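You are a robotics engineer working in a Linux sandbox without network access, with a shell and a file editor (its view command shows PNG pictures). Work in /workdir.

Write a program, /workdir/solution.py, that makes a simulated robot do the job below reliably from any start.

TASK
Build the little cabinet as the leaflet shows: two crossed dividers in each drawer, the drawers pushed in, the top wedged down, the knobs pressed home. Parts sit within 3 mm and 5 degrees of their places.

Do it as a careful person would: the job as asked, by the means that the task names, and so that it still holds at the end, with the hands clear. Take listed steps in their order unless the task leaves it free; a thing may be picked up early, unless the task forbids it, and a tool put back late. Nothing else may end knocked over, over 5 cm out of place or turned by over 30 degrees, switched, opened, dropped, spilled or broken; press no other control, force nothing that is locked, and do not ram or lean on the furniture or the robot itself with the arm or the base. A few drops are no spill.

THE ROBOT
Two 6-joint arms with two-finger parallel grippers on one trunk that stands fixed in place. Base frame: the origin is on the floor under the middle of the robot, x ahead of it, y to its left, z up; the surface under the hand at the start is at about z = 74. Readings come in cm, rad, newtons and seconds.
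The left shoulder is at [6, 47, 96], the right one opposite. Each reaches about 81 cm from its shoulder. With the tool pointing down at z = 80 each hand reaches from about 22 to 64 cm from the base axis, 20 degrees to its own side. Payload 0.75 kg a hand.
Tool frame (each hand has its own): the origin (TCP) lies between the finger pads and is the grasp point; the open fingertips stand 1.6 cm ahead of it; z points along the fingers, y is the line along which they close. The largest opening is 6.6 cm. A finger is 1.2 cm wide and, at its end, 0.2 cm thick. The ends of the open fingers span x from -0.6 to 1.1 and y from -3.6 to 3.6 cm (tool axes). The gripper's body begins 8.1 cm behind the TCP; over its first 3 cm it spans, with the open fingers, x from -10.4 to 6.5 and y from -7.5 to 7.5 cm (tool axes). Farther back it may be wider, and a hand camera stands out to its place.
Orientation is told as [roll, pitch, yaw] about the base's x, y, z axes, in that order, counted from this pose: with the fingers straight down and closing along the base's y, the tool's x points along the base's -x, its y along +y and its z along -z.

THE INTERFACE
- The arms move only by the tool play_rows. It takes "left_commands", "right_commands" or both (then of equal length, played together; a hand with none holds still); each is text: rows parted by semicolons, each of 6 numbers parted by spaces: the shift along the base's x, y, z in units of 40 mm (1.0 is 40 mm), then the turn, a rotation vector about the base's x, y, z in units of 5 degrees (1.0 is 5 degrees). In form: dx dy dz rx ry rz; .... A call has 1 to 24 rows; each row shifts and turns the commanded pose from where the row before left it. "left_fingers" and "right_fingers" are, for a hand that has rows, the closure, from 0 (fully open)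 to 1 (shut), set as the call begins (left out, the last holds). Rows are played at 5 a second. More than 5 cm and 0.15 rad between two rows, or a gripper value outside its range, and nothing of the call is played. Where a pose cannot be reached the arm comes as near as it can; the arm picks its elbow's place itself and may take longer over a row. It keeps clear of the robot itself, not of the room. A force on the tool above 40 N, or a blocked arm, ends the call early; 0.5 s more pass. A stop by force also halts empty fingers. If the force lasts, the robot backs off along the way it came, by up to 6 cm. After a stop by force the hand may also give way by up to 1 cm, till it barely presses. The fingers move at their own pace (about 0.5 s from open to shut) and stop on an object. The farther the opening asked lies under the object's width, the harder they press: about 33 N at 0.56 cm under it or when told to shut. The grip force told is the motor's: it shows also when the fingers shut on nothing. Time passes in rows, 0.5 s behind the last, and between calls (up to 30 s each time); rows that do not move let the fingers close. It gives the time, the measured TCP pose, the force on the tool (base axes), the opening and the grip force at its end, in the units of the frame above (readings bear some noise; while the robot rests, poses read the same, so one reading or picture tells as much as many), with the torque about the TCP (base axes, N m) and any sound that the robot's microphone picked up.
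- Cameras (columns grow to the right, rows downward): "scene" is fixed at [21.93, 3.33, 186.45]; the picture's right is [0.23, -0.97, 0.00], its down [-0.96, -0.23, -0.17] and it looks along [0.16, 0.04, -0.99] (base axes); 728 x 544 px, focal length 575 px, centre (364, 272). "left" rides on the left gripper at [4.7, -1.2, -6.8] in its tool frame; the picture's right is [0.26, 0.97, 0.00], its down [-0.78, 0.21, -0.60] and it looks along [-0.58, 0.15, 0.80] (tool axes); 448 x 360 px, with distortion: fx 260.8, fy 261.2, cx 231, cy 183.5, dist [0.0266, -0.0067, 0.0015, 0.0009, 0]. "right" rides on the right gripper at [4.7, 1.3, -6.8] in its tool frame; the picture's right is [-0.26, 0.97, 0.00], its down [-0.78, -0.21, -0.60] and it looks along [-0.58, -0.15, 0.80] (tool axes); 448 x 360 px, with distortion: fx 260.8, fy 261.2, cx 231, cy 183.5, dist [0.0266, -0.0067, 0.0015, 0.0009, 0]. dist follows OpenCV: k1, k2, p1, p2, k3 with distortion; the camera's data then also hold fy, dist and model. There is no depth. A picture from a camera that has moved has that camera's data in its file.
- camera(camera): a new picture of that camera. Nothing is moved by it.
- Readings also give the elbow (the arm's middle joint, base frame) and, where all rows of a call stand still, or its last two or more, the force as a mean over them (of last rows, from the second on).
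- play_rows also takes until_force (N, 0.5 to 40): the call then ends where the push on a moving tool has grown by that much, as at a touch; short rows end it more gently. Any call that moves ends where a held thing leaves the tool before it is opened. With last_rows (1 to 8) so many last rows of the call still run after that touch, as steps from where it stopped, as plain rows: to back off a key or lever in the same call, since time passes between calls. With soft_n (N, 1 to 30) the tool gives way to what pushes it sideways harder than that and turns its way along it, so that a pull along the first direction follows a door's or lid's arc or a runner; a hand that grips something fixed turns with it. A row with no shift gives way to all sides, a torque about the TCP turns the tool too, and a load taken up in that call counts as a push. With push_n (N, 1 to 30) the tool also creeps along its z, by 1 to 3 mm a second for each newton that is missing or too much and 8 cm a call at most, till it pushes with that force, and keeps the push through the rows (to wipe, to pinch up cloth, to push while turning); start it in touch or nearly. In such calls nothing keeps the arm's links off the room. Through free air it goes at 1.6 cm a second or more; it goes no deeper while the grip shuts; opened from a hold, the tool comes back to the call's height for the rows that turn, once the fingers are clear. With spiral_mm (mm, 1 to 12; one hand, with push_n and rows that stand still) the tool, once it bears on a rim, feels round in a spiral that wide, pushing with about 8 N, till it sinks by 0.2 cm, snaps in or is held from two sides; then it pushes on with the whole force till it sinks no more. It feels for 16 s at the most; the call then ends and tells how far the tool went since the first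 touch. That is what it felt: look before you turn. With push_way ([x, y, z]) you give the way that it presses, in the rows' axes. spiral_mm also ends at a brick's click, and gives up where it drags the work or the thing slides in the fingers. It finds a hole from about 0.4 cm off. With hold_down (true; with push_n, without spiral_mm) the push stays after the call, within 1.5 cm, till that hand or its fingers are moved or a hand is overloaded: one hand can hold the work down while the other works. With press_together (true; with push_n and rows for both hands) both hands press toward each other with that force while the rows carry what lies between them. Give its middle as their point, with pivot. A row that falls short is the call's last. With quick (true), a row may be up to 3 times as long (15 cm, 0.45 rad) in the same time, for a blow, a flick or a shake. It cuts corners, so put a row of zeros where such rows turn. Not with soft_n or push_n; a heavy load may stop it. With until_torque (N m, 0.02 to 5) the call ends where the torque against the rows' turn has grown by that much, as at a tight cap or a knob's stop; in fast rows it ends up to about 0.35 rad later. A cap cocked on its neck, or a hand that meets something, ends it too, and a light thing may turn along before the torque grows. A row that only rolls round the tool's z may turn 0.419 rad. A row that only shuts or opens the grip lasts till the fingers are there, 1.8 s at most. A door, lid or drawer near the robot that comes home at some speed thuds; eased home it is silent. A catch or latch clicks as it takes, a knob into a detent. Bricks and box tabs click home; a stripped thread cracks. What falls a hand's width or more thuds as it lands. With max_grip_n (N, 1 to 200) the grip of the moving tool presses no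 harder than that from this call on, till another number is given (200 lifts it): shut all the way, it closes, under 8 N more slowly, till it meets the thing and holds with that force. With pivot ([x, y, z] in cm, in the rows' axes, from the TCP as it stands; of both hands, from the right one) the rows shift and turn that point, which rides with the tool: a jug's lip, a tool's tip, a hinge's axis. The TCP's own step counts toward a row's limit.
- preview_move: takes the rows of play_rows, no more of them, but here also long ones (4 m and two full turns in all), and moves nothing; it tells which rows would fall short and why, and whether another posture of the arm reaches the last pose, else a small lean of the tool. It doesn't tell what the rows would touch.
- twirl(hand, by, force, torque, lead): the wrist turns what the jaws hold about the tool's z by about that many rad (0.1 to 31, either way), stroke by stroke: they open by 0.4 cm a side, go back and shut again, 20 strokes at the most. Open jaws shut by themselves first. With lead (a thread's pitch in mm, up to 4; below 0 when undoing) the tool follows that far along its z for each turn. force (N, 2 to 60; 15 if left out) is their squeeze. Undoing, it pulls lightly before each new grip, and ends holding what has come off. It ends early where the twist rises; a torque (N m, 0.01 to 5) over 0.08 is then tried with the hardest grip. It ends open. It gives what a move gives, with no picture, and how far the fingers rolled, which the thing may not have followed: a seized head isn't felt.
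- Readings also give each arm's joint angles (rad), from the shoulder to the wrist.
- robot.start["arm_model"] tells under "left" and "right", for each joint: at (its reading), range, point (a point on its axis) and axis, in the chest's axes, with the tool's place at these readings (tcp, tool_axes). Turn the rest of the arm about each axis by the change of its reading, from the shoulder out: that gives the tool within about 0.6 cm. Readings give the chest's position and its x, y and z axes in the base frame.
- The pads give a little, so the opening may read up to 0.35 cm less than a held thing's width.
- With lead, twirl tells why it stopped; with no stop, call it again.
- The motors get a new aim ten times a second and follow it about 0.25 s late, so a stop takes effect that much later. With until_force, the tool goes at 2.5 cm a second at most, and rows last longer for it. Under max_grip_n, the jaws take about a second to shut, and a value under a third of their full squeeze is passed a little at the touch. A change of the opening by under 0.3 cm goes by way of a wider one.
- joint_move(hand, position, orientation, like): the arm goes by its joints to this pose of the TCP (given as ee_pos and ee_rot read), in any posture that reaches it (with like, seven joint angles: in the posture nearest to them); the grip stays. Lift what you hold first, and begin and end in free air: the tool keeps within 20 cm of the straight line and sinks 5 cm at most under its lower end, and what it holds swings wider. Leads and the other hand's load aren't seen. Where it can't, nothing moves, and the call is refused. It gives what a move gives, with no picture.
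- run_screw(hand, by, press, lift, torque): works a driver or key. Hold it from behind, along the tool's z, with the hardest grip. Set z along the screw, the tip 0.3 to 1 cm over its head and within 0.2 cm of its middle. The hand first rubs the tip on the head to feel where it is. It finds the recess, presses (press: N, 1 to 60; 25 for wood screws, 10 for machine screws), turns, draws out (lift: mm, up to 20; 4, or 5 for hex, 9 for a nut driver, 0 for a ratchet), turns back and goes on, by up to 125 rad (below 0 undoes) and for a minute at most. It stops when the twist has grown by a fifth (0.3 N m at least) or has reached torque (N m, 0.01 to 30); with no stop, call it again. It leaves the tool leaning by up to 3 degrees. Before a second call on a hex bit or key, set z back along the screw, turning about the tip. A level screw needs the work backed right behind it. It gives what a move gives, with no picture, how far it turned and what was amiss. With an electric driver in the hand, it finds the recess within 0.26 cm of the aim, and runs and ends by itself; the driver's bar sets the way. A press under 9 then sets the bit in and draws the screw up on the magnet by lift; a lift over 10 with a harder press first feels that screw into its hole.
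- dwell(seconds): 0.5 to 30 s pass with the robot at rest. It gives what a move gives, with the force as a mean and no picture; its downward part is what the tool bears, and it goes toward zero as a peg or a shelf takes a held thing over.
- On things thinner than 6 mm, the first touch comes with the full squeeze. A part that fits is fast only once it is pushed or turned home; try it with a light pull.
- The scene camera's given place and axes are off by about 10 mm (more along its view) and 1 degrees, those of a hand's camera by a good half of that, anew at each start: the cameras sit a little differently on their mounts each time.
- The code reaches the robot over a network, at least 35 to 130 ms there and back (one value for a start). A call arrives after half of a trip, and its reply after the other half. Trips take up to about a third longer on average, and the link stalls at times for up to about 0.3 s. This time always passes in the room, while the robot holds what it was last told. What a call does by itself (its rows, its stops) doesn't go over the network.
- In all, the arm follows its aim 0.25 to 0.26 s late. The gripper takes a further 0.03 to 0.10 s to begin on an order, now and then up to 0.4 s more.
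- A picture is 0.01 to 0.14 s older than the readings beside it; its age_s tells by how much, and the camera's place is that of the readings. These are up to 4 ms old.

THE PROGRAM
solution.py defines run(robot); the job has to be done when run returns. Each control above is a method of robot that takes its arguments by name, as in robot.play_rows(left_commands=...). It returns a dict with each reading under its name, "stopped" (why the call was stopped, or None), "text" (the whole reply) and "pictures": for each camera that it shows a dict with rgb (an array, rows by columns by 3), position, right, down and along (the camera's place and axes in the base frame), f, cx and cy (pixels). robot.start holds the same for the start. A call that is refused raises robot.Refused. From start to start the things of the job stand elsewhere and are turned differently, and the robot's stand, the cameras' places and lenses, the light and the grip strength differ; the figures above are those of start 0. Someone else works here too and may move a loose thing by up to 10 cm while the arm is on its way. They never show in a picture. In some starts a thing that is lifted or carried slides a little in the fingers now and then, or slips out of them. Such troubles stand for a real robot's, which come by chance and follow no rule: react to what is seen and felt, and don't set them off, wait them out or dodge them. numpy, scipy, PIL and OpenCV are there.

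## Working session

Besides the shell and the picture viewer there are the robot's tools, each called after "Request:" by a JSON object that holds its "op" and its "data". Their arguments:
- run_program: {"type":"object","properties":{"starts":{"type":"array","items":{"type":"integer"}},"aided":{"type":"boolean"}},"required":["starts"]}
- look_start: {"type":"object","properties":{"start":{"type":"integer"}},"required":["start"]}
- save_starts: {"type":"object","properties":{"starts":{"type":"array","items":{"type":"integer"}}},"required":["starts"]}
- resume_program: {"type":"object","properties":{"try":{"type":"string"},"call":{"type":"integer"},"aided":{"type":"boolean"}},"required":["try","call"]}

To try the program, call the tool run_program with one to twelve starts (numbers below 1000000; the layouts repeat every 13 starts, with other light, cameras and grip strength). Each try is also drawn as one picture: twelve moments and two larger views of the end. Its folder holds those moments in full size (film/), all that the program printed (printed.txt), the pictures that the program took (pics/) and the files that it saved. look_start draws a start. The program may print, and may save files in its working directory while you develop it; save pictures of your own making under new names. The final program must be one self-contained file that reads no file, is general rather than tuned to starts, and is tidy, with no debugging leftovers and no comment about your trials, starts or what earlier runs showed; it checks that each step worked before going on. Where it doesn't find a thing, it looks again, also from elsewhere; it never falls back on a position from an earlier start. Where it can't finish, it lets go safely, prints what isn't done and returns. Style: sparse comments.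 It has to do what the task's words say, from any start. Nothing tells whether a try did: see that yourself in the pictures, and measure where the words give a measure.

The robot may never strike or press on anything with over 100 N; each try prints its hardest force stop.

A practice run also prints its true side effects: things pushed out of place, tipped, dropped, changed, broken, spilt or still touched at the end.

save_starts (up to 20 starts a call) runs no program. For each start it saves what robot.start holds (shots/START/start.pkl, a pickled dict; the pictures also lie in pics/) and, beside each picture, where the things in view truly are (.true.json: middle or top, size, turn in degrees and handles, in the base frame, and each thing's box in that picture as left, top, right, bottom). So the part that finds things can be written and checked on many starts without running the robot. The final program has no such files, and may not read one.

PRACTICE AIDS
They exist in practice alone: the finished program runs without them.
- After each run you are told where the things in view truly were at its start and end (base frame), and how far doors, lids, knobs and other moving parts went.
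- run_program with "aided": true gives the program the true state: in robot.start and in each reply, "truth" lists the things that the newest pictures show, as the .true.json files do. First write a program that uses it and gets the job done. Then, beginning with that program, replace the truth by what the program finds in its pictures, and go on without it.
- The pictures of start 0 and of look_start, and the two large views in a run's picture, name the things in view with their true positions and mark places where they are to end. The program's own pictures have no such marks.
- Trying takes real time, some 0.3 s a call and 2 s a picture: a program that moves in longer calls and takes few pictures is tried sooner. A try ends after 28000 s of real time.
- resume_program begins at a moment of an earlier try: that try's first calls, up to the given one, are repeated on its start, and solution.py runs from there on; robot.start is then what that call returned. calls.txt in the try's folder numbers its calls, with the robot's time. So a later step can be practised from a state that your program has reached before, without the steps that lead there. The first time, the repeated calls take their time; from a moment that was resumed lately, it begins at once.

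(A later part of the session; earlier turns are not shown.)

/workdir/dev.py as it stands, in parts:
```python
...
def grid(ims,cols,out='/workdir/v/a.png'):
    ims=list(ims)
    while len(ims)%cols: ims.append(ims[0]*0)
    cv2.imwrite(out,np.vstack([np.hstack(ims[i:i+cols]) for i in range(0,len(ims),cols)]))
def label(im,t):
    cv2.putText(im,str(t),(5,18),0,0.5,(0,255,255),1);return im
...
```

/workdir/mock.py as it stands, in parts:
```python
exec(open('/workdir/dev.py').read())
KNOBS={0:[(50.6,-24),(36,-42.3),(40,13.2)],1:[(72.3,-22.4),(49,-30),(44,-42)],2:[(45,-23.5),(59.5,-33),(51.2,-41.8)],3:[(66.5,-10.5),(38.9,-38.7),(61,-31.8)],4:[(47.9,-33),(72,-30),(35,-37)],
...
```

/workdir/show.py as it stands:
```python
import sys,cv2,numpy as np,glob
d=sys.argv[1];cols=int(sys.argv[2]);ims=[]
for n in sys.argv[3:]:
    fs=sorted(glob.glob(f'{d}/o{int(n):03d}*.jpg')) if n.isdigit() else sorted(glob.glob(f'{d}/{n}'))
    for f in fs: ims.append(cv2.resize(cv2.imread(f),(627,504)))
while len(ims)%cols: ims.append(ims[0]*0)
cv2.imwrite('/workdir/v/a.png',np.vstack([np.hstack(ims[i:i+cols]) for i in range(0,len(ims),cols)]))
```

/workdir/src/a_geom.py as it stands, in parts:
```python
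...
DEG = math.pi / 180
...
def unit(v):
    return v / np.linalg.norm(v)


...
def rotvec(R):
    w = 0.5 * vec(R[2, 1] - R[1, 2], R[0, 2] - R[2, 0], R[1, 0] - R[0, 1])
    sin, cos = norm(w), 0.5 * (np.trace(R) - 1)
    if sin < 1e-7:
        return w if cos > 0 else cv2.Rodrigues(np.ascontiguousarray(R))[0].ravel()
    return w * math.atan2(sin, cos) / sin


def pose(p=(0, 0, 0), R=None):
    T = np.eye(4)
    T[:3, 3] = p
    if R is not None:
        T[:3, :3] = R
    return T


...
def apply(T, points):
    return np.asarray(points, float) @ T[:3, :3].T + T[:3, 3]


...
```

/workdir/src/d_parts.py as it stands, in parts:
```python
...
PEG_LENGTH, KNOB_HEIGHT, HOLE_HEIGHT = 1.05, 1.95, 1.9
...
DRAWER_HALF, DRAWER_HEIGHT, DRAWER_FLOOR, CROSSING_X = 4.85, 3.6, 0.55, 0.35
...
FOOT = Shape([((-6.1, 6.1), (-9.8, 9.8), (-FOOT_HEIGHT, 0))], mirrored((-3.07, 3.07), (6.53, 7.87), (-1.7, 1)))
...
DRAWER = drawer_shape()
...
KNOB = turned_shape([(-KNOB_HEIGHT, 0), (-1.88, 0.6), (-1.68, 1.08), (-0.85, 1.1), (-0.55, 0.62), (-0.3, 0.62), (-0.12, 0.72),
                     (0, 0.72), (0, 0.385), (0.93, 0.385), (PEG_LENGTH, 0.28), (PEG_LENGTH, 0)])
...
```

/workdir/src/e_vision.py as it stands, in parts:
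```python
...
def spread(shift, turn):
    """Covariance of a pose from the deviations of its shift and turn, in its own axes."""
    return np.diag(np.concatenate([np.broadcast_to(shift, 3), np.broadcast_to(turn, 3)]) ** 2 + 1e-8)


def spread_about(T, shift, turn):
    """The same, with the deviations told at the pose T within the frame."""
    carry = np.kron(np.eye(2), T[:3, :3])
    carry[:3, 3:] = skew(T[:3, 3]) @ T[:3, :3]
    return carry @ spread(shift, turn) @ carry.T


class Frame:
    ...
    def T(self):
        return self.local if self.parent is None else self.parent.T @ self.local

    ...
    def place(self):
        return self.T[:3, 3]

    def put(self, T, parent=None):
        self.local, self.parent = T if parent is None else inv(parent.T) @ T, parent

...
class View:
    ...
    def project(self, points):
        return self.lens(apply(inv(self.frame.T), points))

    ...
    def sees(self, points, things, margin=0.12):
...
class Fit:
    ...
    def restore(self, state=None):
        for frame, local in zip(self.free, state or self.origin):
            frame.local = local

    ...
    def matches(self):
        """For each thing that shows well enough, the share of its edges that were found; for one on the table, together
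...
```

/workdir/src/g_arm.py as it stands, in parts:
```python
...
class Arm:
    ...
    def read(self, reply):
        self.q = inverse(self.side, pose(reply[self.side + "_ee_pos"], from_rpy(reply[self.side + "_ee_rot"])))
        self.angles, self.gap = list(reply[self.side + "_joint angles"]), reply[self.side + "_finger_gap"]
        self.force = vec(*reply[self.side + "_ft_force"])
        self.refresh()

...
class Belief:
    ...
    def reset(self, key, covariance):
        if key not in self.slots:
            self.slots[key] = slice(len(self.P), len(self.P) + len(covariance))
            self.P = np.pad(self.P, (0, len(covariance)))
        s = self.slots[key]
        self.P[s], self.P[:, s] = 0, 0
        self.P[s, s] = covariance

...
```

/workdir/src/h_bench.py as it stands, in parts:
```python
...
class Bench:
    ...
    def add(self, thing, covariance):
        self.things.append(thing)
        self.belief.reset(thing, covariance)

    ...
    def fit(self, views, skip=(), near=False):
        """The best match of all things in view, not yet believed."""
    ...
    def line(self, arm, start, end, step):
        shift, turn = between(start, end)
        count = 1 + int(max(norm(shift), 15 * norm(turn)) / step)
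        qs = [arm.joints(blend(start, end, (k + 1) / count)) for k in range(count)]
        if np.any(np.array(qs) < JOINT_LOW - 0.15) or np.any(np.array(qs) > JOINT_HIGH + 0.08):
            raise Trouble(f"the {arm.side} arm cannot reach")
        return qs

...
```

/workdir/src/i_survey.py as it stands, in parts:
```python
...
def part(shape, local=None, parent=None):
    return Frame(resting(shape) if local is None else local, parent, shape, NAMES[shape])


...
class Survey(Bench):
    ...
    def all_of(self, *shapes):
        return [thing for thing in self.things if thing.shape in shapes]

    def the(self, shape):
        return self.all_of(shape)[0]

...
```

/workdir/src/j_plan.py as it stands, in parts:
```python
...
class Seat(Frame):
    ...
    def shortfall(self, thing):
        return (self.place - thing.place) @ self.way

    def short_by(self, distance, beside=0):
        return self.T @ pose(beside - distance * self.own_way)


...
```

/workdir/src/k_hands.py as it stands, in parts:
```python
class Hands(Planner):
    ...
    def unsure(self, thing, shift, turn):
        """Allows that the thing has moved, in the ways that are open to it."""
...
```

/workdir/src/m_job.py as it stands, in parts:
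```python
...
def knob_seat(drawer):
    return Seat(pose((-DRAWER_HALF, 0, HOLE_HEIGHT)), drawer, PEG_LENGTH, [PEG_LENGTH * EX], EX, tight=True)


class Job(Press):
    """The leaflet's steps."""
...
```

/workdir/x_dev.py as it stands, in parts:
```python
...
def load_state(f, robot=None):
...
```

Request:
{"op": "resume_program", "data": {"try": "030_start2", "call": 569}}

```text
start 2: the program ran to its end; ended at 1273 s after 211 calls; force stops 0; side effects: none; picture: runs/034_start2/film.png
truly, at the start (base frame, cm): cabinet foot middle [45.1, 6.9, 75.1], turned -82.0 degrees; cabinet side middle [51.3, -7.9, 83.7], turned -90.0 degrees; cabinet side middle [51.3, -14.1, 83.7], turned -90.0 degrees; cabinet back middle [51.3, -19.7, 81.0], turned 0.0 degrees; cabinet top middle [34.2, -15.9, 76.0], turned -87.0 degrees; tusk wedge middle [62.3, -24.1, 74.6], turned 17.0 degrees; tusk wedge middle [62.6, 10.8, 74.6], turned -61.0 degrees; drawer box middle [31.8, 26.3, 75.8], turned -81.0 degrees; long divider middle [30.6, 44.0, 76.1], turned -90.0 degrees; short divider middle [35.0, 44.0, 76.1], turned -90.0 degrees; drawer box middle [44.8, 25.9, 75.8], turned -86.0 degrees; long divider middle [39.6, 44.0, 76.1], turned -90.0 degrees; short divider middle [44.0, 44.0, 76.1], turned -90.0 degrees; drawer box middle [60.5, 27.6, 75.8], turned -91.0 degrees; long divider middle [48.6, 44.0, 76.1], turned -90.0 degrees; drawer knob middle [51.2, -41.8, 75.5], turned -105.0 degrees
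truly, at the end (base frame, cm): cabinet foot middle [45.5, 6.1, 75.1], turned -84.0 degrees; cabinet side middle [44.9, 12.8, 83.7], turned -84.0 degrees; cabinet side middle [46.2, -0.7, 83.7], turned -84.0 degrees; cabinet top middle [45.5, 6.1, 91.2], turned -84.0 degrees; tusk wedge middle [46.3, -1.3, 91.0], turned -86.0 degrees; tusk wedge middle [44.8, 13.4, 91.0], turned 96.0 degrees; drawer box middle [45.1, 6.0, 78.0], turned -84.0 degrees; drawer box middle [45.1, 6.0, 82.6], turned -84.0 degrees; drawer box middle [45.0, 6.0, 87.2], turned -84.0 degrees; drawer knob middle [34.5, 7.8, 75.1], turned 51.0 degrees; drawer knob middle [37.1, 3.9, 75.5], turned 8.0 degrees; drawer knob middle [44.5, -23.4, 75.5], turned -167.0 degrees; small frame middle [35.3, -83.0, 76.3], turned -90.0 degrees
(the knob is not where it was) (the knob does not snap home) (the knob is not in its place) (the foot has been moved) (the knob is not where it was) knob0 CRASH
```

```bash
cd /workdir && cut -c1-170 runs/034_start2/log.txt | head -90; tail -n 3 v/mock{2,4,5,12,0}.txt | cut -c1-250
```

```text
  882 c569  ===== knob0
  882 c570   look 501S 0.1s 
  886 c572   look 502R 0.0s 
  886 c572   look 503R 0.0s 
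  886 c572  GRASP knob right cost 3.13 lean 35 short 0.0 tip [-0.9   0.08 -0.3 ] z [ 0.82  0.15 -0.55] x [-0.57  0.21 -0.79]
  892 c574   look 504R 0.1s 
  898 c579    closed gap 2.02 grip 31.2 off mm [ 0.19 -0.   -0.61]
  900 c581   look 505R 0.1s knob 0.85(0.5)
  900 c581     in hand mm [ 1.53 -0.02 -1.55] deg [-0.02 -0.3  -0.03] gap 2.02 knob 
  922 c587   look 506R 0.2s left_sid 0.68(0.6) knob 0.97(0.5)
  922 c587     in hand mm [ 1.59  0.01 -1.7 ] deg [ 0.07 -0.23  0.04] gap 2.02 knob 
  924 c589   look 507R 0.1s 
  929 c591   look 508L 0.1s knob 0.50(0.2)
  929 c591   look 509L 0.3s knob 0.75(1.5)
  936 c597     lean [0. 9. 0.] sunk 0.00 F [-2.6  3.7 -1.6]
  936 c597     lag 0.94/1.1 beside [ 0.  10.2  0.9] deg [ 0.2 -0.4 -0.1] F [-2.6  3.7 -1.6] 
  936 c599   look 510LR 0.5s drawer 0.91(2.2) knob 0.80(0.7)
  943 c605     lean [0. 0. 0.] sunk 0.19 F [-3.1 -0.4 -1.2]
  943 c605     lag 1.00/1.1 beside [0.  0.2 0.7] deg [-0.1  0.   0. ] F [-3.1 -0.4 -1.2] 
  943 c607   look 511LR 0.6s 
  943 c607  FACE top left cost 0.49 tip [-3.94 -0.41  1.33] z [-0.13 -0.22 -0.97] x [ 0.48  0.84 -0.26] strength 38
  948 c609   look 512L 0.2s 
  954 c613  BEAR right strength 16.2
  955 c614     bear F [-4.1  3.3 -1.4] moved [ 0.03 -0.01  0.05] other [ 1.6 -0.6 21. ]
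  956 c615     bear F [-5.5  1.9 -2.1] moved [ 0.04 -0.01  0.07] other [ 1.6 -0.9 21.8]
  957 c616     bear F [-6.3 -0.8 -1.7] moved [ 0.05 -0.02  0.07] other [ 3.3 -1.4 23. ]
  958 c617     bear F [-7.2 -1.8 -2.7] moved [ 0.14 -0.06  0.11] other [ 6.7 -3.9 24. ]
  959 c618     bear F [-8.7 -0.8 -1.5] moved [ 0.16 -0.07  0.11] other [ 3.4  0.1 21.8]
  960 c619     bear F [-11.2  -1.   -0.9] moved [ 0.24 -0.05  0.11] other [ 6.5 -2.4 23.2]
  961 c620     bear F [-11.4   0.4   0. ] moved [ 0.29 -0.06  0.09] other [ 7.4 -3.9 24.5]
  962 c621     bear F [-13.4   1.6   0. ] moved [ 0.4  -0.15  0.12] other [ 4.8 -0.5 20.9]
  963 c622     bear F [ 0.9  1.7 -0.4] moved [ 0.42 -0.12  0.1 ] other [-1.5 -1.  22.2]
  966 c623     lag 0.55/1.1 beside [ 0.  -1.4  2.5] deg [ 0.3 -0.8 -0.5] F [-0.3  2.5 -1.6] 
  969 c627   look 513R 0.6s top 0.50(0.3) knob 0.30(0.3)
  969 c627   look 514R 0.6s knob 0.25(0.1)
  969 c627   look 515R 0.6s knob 0.26(0.1)
  969 c627   look 516R 1.0s knob 0.24(0.1)
  969 c627  RECOVER False the knob is not where it was [0.0, 3.23]
  988 c631   look 517S 0.2s wedge 0.74(0.8) knob 0.71(1.3)
  997 c634   look 518L 0.3s knob 0.51(2.0)
  997 c634   look 519L 0.1s 
 1006 c637   look 520R 0.3s knob 0.54(2.9)
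 1006 c637   look 521R 0.1s 
 1006 c637  FACE knob left cost 1.25 tip [-2.19  0.   -0.42] z [ 0.87  0.   -0.5 ] x [-0.5  -0.   -0.87] strength 23
 1011 c639   look 522L 0.1s knob 0.17(0.0)
 1011 c639   look 523L 0.4s knob 0.16(0.0)
 1011 c639   look 524L 0.4s knob 0.19(0.0)
 1011 c639   look 525L 0.2s knob 0.57(12.7)
 1011 c639  FACE top right cost 2.85 tip [-3.7   0.16  1.29] z [ 0.    0.5  -0.87] x [1. 0. 0.] strength 25
 1019 c642   look 526R 0.3s wedge 0.21(0.0)
 1033 c653  BEAR left strength 24.0
 1034 c654     bear F [ 0.2  0.7 -3. ] moved [ 1.14  1.77 -0.2 ] other [ 1.6  0.5 23.3]
 1035 c655     bear F [-4.7  4.3 -2.8] moved [1.16 0.68 0.17] other [ 2.1 -1.1 21.1]
 1036 c656     bear F [-8.6  5.7 -1.5] moved [1.16 0.39 0.31] other [ 3.1  0.4 22.7]
 1037 c657     bear F [-8.7  7.5 -1. ] moved [1.16 0.33 0.33] other [ 6.4  1.1 25.1]
 1038 c658     bear F [-11.8   8.2  -0.9] moved [1.18 0.3  0.35] other [ 5.7 -3.6 22.5]
 1039 c659     bear F [-12.9   8.6   0.7] moved [1.18 0.21 0.34] other [ 7.4 -1.7 23.4]
 1040 c660     bear F [-15.1  10.1   0.8] moved [1.19 0.09 0.31] other [ 9.7  2.1 24.7]
 1041 c661     bear F [-18.3  10.6   1.1] moved [1.2  0.07 0.32] other [ 7.7 -1.9 22.5]
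 1043 c662     bear F [-1.6  0.4 -1.3] moved [1.15 0.88 0.04] other [ 2.8  3.9 25.4]
 1047 c664  RECOVER True the knob does not snap home [0.0, 0.0]
 1067 c669   look 527S 0.1s wedge 0.68(0.5)
 1074 c672   look 528L 0.5s knob 0.33(0.0)
 1074 c672   look 529L 0.3s knob 0.37(0.0)
 1080 c674   look 530R 0.3s knob 0.50(0.8)
 1080 c674   look 531R 0.1s knob 0.50(0.0)
 1080 c674  RECOVER False the knob is not in its place [6.61, 6.58]
 1092 c678   look 532S 0.2s 
 1098 c680   look 533R 0.1s 
 1098 c680   look 534R 0.1s 
 1098 c680  GRASP knob right cost 3.03 lean 35 short 0.0 tip [-0.9   0.08 -0.3 ] z [ 0.82  0.15 -0.55] x [-0.57  0.21 -0.79]
 1104 c682   look 535R 0.1s 
 1110 c687    closed gap 2.05 grip 31.0 off mm [-1.63  0.   -0.61]
 1112 c689   look 536R 0.1s 
 1112 c689     in hand mm [-0.39 -0.01 -1.24] deg [-0.02 -0.41  0.01] gap 2.05 knob 
 1124 c692   look 537R 0.1s 
 1124 c692     in hand mm [-0.44  0.02 -1.34] deg [ 0.03 -0.43  0.02] gap 2.05 knob 
 1126 c694   look 538R 0.1s 
 1132 c696   look 539L 0.1s left_sid 0.83(0.5) knob 0.42(0.2)
 1132 c696   look 540L 0.3s knob 0.76(1.6)
 1139 c702     lean [0. 9. 0.] sunk 0.00 F [-3.9 -0.7 -0.8]
 1139 c702     lag 0.61/1.1 beside [0.  8.9 2.3] deg [ 0.2 -0.2 -0.3] F [-3.9 -0.7 -0.8] 
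 1139 c704   look 541LR 0.7s drawer 0.38(0.0) drawer 0.29(0.0) top 0.34(0.0) foot 0.33(0.0) left_sid 0.36(0.0) right_si 0.28(0.0) knob 0.65(1.0)
 1139 c704   look 542LR 1.0s drawer 0.80(21.0) drawer 0.81(21.6) drawer 0.84(20.8) top 0.60(21.8) foot 0.72(21.8) left_sid 0.69(14.9) right_si 0.74(20.8) knob 0.70(2.1)
 1139 c704     lag 2.51/1.1 beside [ 0.  14.7  1.7] deg [-0.1 -0.8 -2.7] F [-3.9 -0.7 -0.8] 
 1142 c705  RECOVER True the foot has been moved [6.61, 2.05]
 1157 c709   look 543R 0.2s block 0.48(0.0) knob 0.92(0.7)
 1157 c709     in hand mm [-0.28  0.   -1.45] deg [ 0.24 -0.22  0.16] gap 2.05 knob 
 1168 c718   look 544R 0.2s knob 0.70(1.0)
 1173 c720   look 545S 0.1s drawer 0.82(1.8) drawer 0.89(1.8) drawer 0.69(1.8) top 0.84(1.9) foot 0.83(1.8) left_sid 0.82(1.8) right_si 0.84(1.8) wedge 0.77(1.9) wedge 0.
==> v/mock2.txt <==
   wedge1 cpu 0.4 sim 31
  !! wedge-1 no grip brings the wedge to its place
2 site [44.  7.] 0 sim 560 cpu 45 wedge:l3.0 foot:l1.2 lefts:l1.8 right:r0.7 back:r2.2 back:l1.1 longd:l0.8 short:l0.8 longd:l0.8 short:l0.8 longd:l1.2 short:l1.1 drawe:l2.9 pushd:l1.0 drawe:l1.6 pushd:l0.7 drawe:l0.5 top:r1.0 wedge:l1.6

==> v/mock4.txt <==
   wedge1 cpu 11.6 sim 73
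  !! wedge-1 no grip brings the wedge to its place
4 site [42.  8.] 0 sim 577 cpu 50 foot:l1.2 lefts:l1.8 right:r0.6 back:r2.2 back:l0.7 longd:l0.8 short:l0.8 longd:l0.8 short:l0.8 longd:l1.0 short:l0.9 drawe:l2.9 pushd:l2.0 drawe:l1.6 pushd:l0.9 drawe:l0.5 top:r0.9 wedge:r2.7 wedge:l1.6

==> v/mock5.txt <==
   top cpu 0.6 sim 39
  !! wedge1 no grip brings the wedge to its place
5 site [42.  8.] 0 sim 541 cpu 54 wedge:l4.3 foot:l1.2 lefts:l1.8 right:r0.6 back:r2.2 back:l0.7 longd:l0.8 short:l0.8 longd:l0.8 short:l0.8 longd:l1.0 short:l0.9 drawe:l2.9 pushd:l2.0 drawe:l1.6 pushd:l0.8 drawe:l0.5 top:r1.0

==> v/mock12.txt <==
     wedge left cost 1.69 lean 27 short 0.0 tip [-1.5  0.   0.5] z [ 0.5  0.  -0.9] x [ 0.9 -0.   0.5]
  !! wedge1 the left arm finds no free way
12 site [42. 12.] -10 sim 567 cpu 54 foot:l1.4 lefts:l2.4 right:r1.0 back:r2.3 back:l0.6 longd:l0.8 short:l0.8 longd:l0.8 short:l0.8 drawe:l0.8 longd:l1.8 short:l1.3 drawe:l2.9 pushd:l2.0 drawe:l1.5 pushd:l0.8 drawe:l0.6 top:r1.9 wedge:r2.7 wedge:l1.

==> v/mock0.txt <==
   knob1 cpu 7.5 sim 100
  !! knob2 no grip brings the knob to its place
0 site [45.  8.] -10 sim 806 cpu 287 foot:l1.5 lefts:l1.8 right:r0.7 back:r2.0 back:l2.0 longd:l0.8 short:l0.8 longd:l0.8 short:l0.8 longd:l0.9 short:l0.9 drawe:l2.9 pushd:l1.0 drawe:l1.5 pushd:l0.8 drawe:l0.5 top:l0.9 wedge:r2.0 wedge:l1.6 wedge:r1.
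```

```bash
cd /workdir && python3 show.py runs/034_start2 3 511 513 518 520 522
```

```text
(no output)
```

View /workdir/v/a.png

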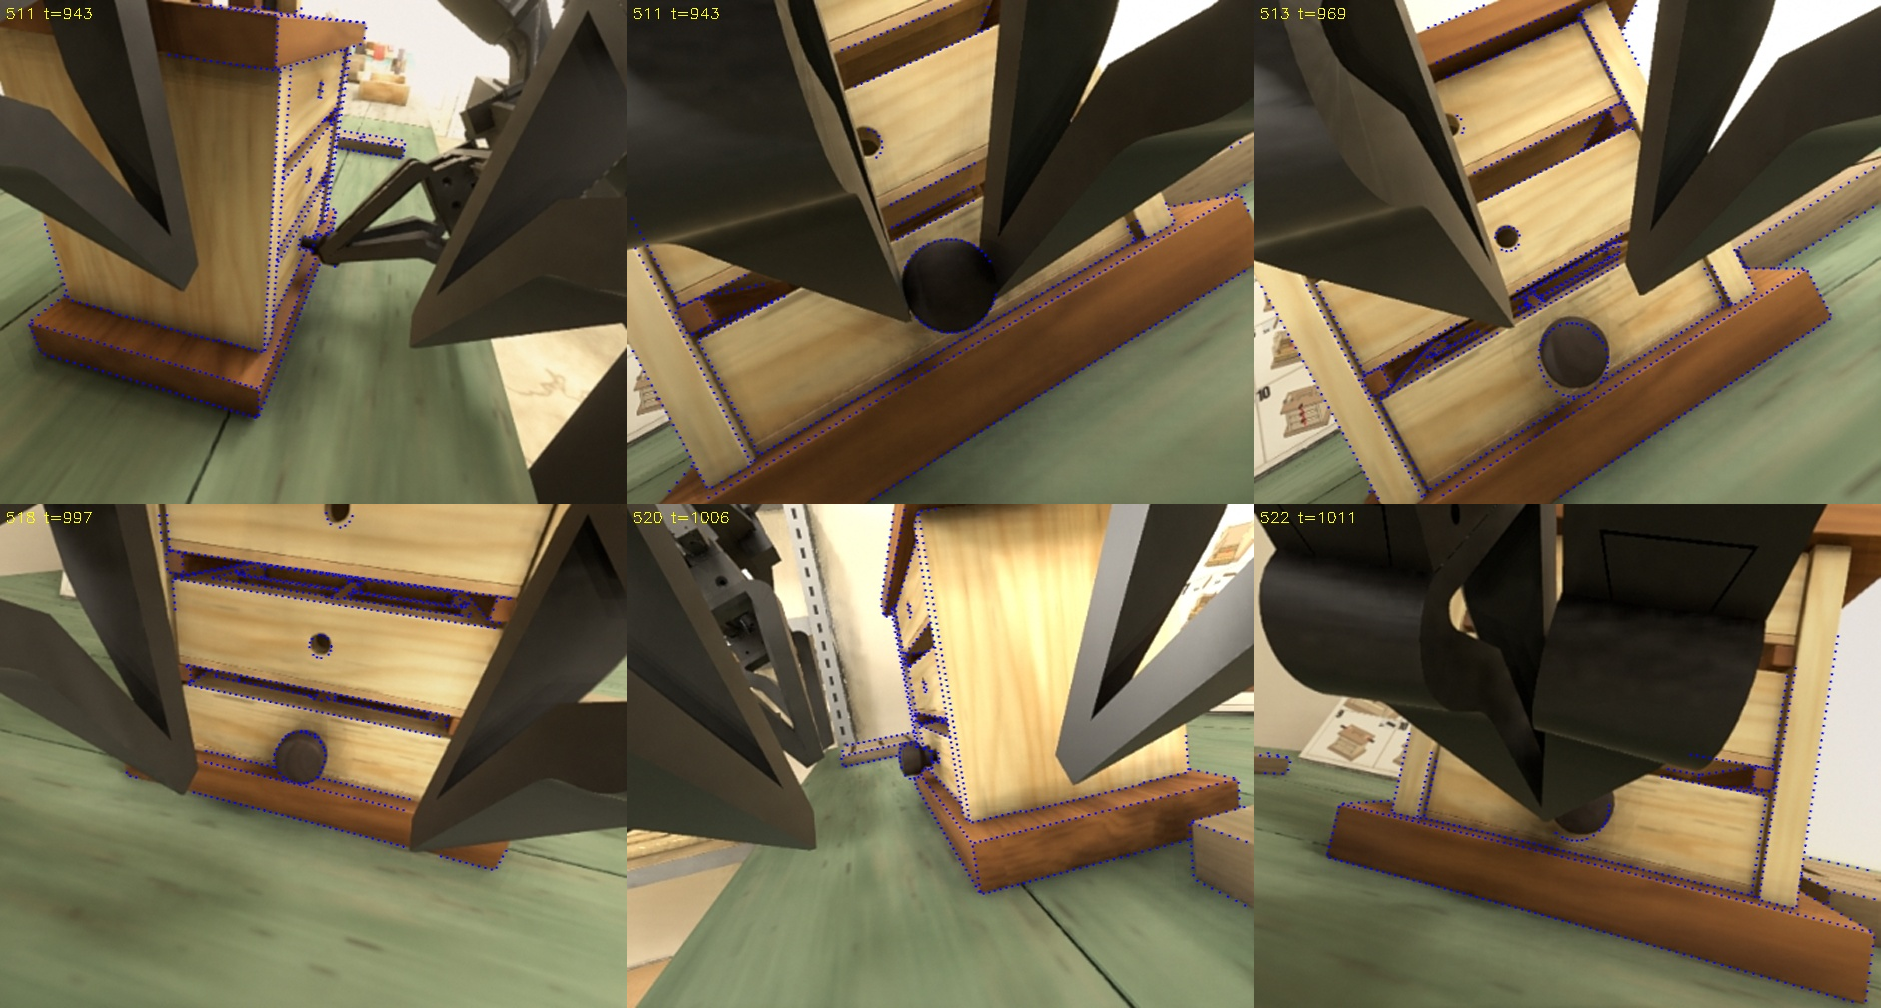

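```bash
cd /workdir && cut -c1-170 runs/034_start2/log.txt | sed -n '91,125p'; grep -n "" runs/034_start2/calls.txt | sed -n '695,706p' | cut -c1-420; ls runs/034_start2/ | grep -v "^[ok][0-9]"; python3 show.py runs/034_start2 3 538 540 542 545 532
```

```text
 1177 c722   look 546R 0.0s 
 1177 c722   look 547R 0.0s 
 1177 c722  GRASP knob right cost 2.81 lean 35 short 0.0 tip [-0.9   0.   -0.32] z [ 0.82  0.   -0.57] x [-0.57  0.   -0.82]
 1184 c724   look 548R 0.1s knob 0.84(0.5)
 1190 c729    closed gap 2.01 grip 30.9 off mm [-0.15  0.    1.21]
 1191 c731   look 549R 0.1s 
 1191 c731     in hand mm [-0.31  0.    0.48] deg [0.04 0.36 0.02] gap 2.01 knob 
 1202 c734   look 550R 0.2s right_si 0.86(0.8)
 1202 c734     in hand mm [-0.41  0.02  0.51] deg [0.09 0.44 0.04] gap 2.01 knob 
 1204 c736   look 551R 0.1s 
 1210 c738   look 552L 0.1s knob 0.44(0.2)
 1210 c738   look 553L 0.3s knob 0.79(2.1)
 1217 c744     lean [0. 9. 0.] sunk 0.00 F [-3.   5.1 -3.5]
 1217 c744     lag 1.75/1.1 beside [ 0.  15.6  1. ] deg [ 0.4 -0.2  0.9] F [-3.   5.1 -3.5] 
 1217 c746   look 554LR 0.6s drawer 0.67(4.9) drawer 0.80(6.7) drawer 0.84(6.7) top 0.47(7.1) foot 0.68(7.1) left_sid 0.70(5.5) right_si 0.62(6.9) knob 0.63(1.4)
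 1225 c752     lean [0. 0. 0.] sunk 1.89 F [-3.5 -1.   2.8]
 1225 c752     lag 0.37/1.1 beside [0.  0.5 3.6] deg [ 0.4 -0.6  0. ] F [-3.5 -1.   2.8] 
 1225 c754   look 555LR 0.6s drawer 0.41(0.0) drawer 0.40(0.0) drawer 0.27(0.0) top 0.39(0.0) foot 0.42(0.0) right_si 0.28(0.0)
 1225 c754   look 556LR 1.2s drawer 0.63(11.7) drawer 0.81(13.1) drawer 0.70(12.6) top 0.48(14.1) foot 0.72(14.1) left_sid 0.79(6.0) right_si 0.69(12.9) knob 0.71(1.0)
 1225 c754  FACE top left cost 0.47 tip [-3.94 -0.41  1.33] z [-0.13 -0.22 -0.97] x [ 0.48  0.84 -0.26] strength 35
 1231 c756   look 557L 0.2s 
 1238 c762  BEAR right strength 17.7
 1240 c763     bear F [-4.8  1.8 -0.3] moved [ 0.2  -0.03  0.08] other [ 3.9 -4.9 26.2]
 1240 c764     bear F [-6.9  1.1 -0.1] moved [ 0.21 -0.01  0.08] other [ 5.8 -5.2 26.7]
 1242 c765     bear F [-10.4  -4.9   0. ] moved [0.21 0.01 0.08] other [ 4.5 -4.1 26.7]
 1243 c766     bear F [-11.2  -2.7   0.5] moved [0.21 0.01 0.08] other [ 7.4 -5.7 26.9]
 1244 c767     bear F [-13.9  -4.4  -0.7] moved [0.21 0.02 0.1 ] other [ 7.6 -5.4 26.8]
 1245 c768     bear F [-14.8  -1.7   0.2] moved [0.18 0.03 0.12] other [ 7.9 -2.3 25.4]
 1246 c769     bear F [-18.   -5.9   0. ] moved [0.18 0.02 0.13] other [ 9.7 -4.6 27. ]
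 1247 c770     bear F [-16.6  -4.3   1. ] moved [0.26 0.05 0.19] other [ 5.1 -0.3 22.1]
 1248 c771     bear F [-1.7 -0.9 -0.4] moved [0.25 0.1  0.19] other [-2.7 -0.9 26.2]
 1250 c772     lag 0.77/1.1 beside [0.  6.1 6. ] deg [ 0.6 -1.4 -3.3] F [-0.4 -1.1 -0.6] 
 1254 c776   look 558R 0.6s drawer 0.09(0.5) top 0.62(0.6) foot 0.63(0.6) right_si 0.87(0.6) knob 0.14(0.3)
 1254 c776   look 559R 0.6s knob 0.26(0.0)
 1254 c776   look 560R 0.6s knob 0.27(0.0)
695:695 1131.9 s play_rows
696:696 1132.0 s camera
697:697 1133.6 s play_rows
698:698 1134.9 s play_rows
699:699 1135.7 s play_rows
700:700 1136.5 s play_rows
701:701 1137.6 s play_rows
702:702 1139.0 s play_rows
703:703 1139.1 s camera
704:704 1139.3 s camera
705:705 1141.8 s play_rows
706:706 1146.9 s play_rows
calls.txt
film
film.png
log.txt
pics
printed.txt
solution.py
```

View /workdir/v/a.png

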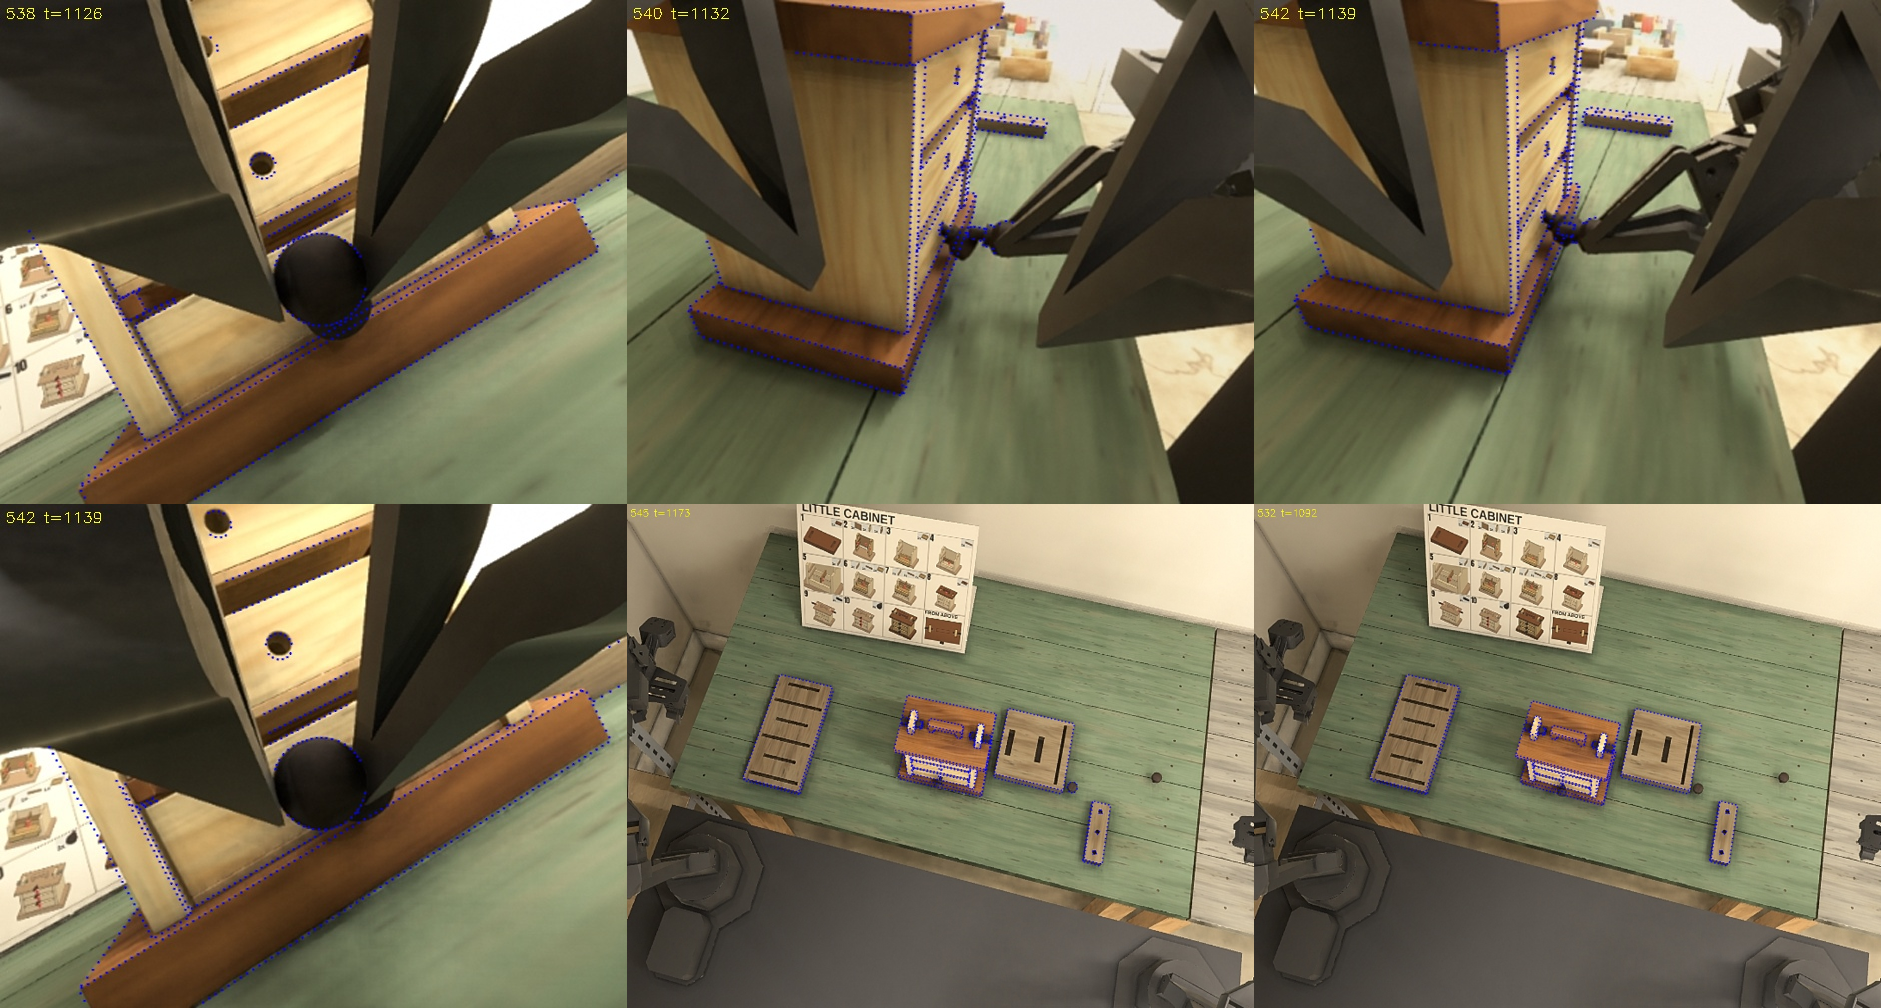

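```bash
cd /workdir && cat > t32.py <<'EOF'
exec(open('/workdir/dev.py').read())
def dark(v,k,things):
    pts=apply(k.T,[(-1.3,0.75*r*math.cos(a),0.75*r*math.sin(a)) for a in np.arange(8)*math.pi/4 for r in(0.5,1)]) if k.shape is KNOB else apply(k.T,[(x,y,0.55) for x in(-2,-1.5,-1.2,1.3,1.6,1.9) for y in(-0.3,0,0.3)])
    s=v.sees(pts,[t for t in things if t is not k])
    if s.sum()<4: return None
    p=v.project(pts[s]).astype(int);c=np.median(v.image[p[:,1],p[:,0]],0)
    return c.round(0).astype(int).tolist()
for d,ns in (('034',(513,518,520,522,528,530)),('033',(546,547,550,562,563,565,573,587))):
  for n in ns:
    out=[]
    for lvl in range(3):
        j=load_state(f'runs/{d}_start2/k{n:03d}.pkl');F=j.the(FOOT)
        D=sorted(j.all_of(DRAWER),key=lambda t:t.place[2])[lvl];seat=knob_seat(D)
        ks=[k for k in j.all_of(KNOB) if k.parent is D];pres=bool(ks)
        if not ks: ks=[part(KNOB)];j.add(ks[0],spread(1,1))
        k=ks[0];k.put(seat.short_by(0.3),D);j.belief.reset(k,spread_about(pose((0.3,0,0)),(0.3,0.03,0.03),(0.01,0.1,0.1)))
        f=Job.fit(j,j.views);m=f.matches().get(k)
        out.append('%s %s n%d %s %s %s'%('P' if pres else 'a',m and round(m,2),f.support.get(k,(0,0))[1],round(seat.shortfall(k),2),(rotvec(k.local[:3,:3])/DEG)[1:].round(0),dark(j.views[0],k,j.things)))
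    print(d,n,' | '.join(out))
EOF
python3 t32.py
```

```text
034 513 P 0.75 n30 0.46 [5. 5.] [51, 42, 35] | a 0.12 n18 0.4 [-7. -0.] [204, 178, 123] | a 0.19 n13 0.35 [1. 1.] [174, 139, 88]
034 518 P 0.58 n25 0.17 [3. 4.] [58, 46, 36] | a 0.18 n26 0.33 [ 0. -1.] [171, 142, 92] | a 0.15 n14 0.29 [2. 0.] [166, 138, 87]
034 520 P 0.65 n19 0.34 [ 5. -1.] [50, 40, 31] | a 0.26 n17 0.2 [-0.  0.] [181, 165, 136] | a 0.22 n19 0.34 [1. 0.] [186, 177, 151]
034 522 P 0.93 n11 0.29 [6. 4.] None | a None n0 0.3 [0. 0.] None | a None n0 0.3 [0. 0.] None
034 528 P 0.31 n22 0.27 [0. 1.] [59, 46, 35] | a 0.32 n24 0.27 [1. 0.] [145, 121, 82] | a 0.26 n29 0.15 [ 1. -1.] [194, 175, 124]
034 530 P 0.49 n16 0.1 [1. 1.] [63, 50, 40] | a 0.46 n18 0.08 [0. 1.] [89, 92, 65] | a 0.26 n19 0.2 [0. 1.] [171, 157, 130]
033 546 P 0.82 n29 0.51 [-1.  4.] [47, 39, 30] | a 0.25 n18 0.27 [-2.  0.] [196, 170, 116] | a 0.24 n12 0.32 [-0.  1.] [177, 143, 93]
033 547 P 0.66 n33 0.47 [1. 5.] [58, 46, 36] | a 0.22 n42 0.45 [ 3. -2.] [199, 173, 118] | a None n0 0.3 [0. 0.] None
033 550 P 0.7 n31 0.03 [7. 4.] [68, 54, 42] | a 0.25 n40 0.45 [ 3. -2.] [218, 188, 126] | a None n0 0.3 [0. 0.] None
033 562 P 0.69 n25 -0.01 [5. 3.] [56, 46, 36] | P 0.86 n30 0.5 [3. 1.] [60, 49, 40] | a 0.17 n12 0.28 [-1.  0.] [186, 155, 99]
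033 563 P 0.58 n28 -0.01 [2. 4.] [69, 56, 43] | P 0.72 n31 0.5 [3. 1.] [66, 53, 41] | a 0.14 n35 0.4 [ 0. -2.] [202, 172, 117]
033 565 P 0.67 n24 -0.01 [4. 4.] [71, 57, 45] | P 0.79 n28 0.11 [ 8. -0.] [73, 59, 47] | a 0.18 n31 0.31 [-0.  0.] [218, 187, 124]
033 573 P 0.4 n14 0.07 [ 0. -0.] [36, 27, 19] | P 0.45 n16 0.15 [ 1. -0.] [36, 26, 19] | a 0.5 n17 0.22 [1. 0.] [130, 122, 93]
033 587 P 0.56 n15 0.04 [2. 0.] [23, 16, 8] | P 0.61 n16 0.16 [ 3. -0.] [24, 17, 10] | a 0.5 n17 0.27 [1. 0.] [54, 48, 36]
```

```bash
cd /workdir && cat > t33.py <<'EOF'
exec(open('/workdir/dev.py').read())
ims=[];res=[]
for d,ns in (('034',(506,512,513,518,528,537,538,543,550)),('033',(506,507,519,539,546,547,550,556,562))):
  for n in ns:
    j=load_state(f'runs/{d}_start2/k{n:03d}.pkl');F=j.the(FOOT);v=j.views[0]
    for lvl in (1,2):
        D=sorted(j.all_of(DRAWER),key=lambda t:t.place[2])[lvl]
        c=apply(D.T,(-DRAWER_HALF,0,HOLE_HEIGHT))
        if any(k.parent is D for k in j.all_of(KNOB)) or not v.sees(apply(D.T,[(-DRAWER_HALF-0.01,y,HOLE_HEIGHT+z) for y in(-.6,.6) for z in(-.6,.6)]),j.things).all(): continue
        if abs(unit(c-v.frame.place)@D.T[:3,0])<0.5: continue
        j.unsure(D,0.1,0.01);f=Job.fit(j,j.views)
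        # rectify the front
        ys,zs=np.arange(1.5,-1.5,-0.012),np.arange(4.0,-0.4,-0.012)
        P=np.stack(np.broadcast_arrays(-DRAWER_HALF,ys[None],zs[:,None]),-1)
        px=v.project(apply(D.T,P)).astype(np.float32)
        im=cv2.remap(np.ascontiguousarray(v.rgb[:,:,::-1]),px[...,0],px[...,1],cv2.INTER_CUBIC)
        g=im[...,2].astype(float);w=(np.hypot(P[...,1],P[...,2]-1.9)<0.75);m=w&(g<0.72*np.median(g[(np.hypot(P[...,1],P[...,2]-1.9)<1.0)&~w]))
        if m.sum(): res.append((P[m][:,1].mean(),P[m][:,2].mean(),math.sqrt(m.sum()/math.pi)*0.012));print(d,n,lvl,np.round(res[-1],3))
        for z in (0,3.6): cv2.line(im,(0,int((4-z)/0.012)),(40,int((4-z)/0.012)),(255,0,0),1)
        cv2.circle(im,(125,int((4-1.9)/0.012)),int(0.47/0.012),(255,0,0),1)
        ims.append(label(im,f'{n}'));f.restore()
print(np.median(res,0));grid(ims[:14],7)
EOF
python3 t33.py
```

```text
034 518 1 [0.02 2.01 0.43]
034 528 1 [0.01 2.02 0.41]
034 528 2 [0.01 2.02 0.44]
034 550 1 [0.03 2.   0.44]
034 550 2 [-0.01  2.    0.45]
033 547 1 [-0.04  2.02  0.42]
033 550 1 [0.01 2.01 0.43]
[0.01 2.01 0.43]
```

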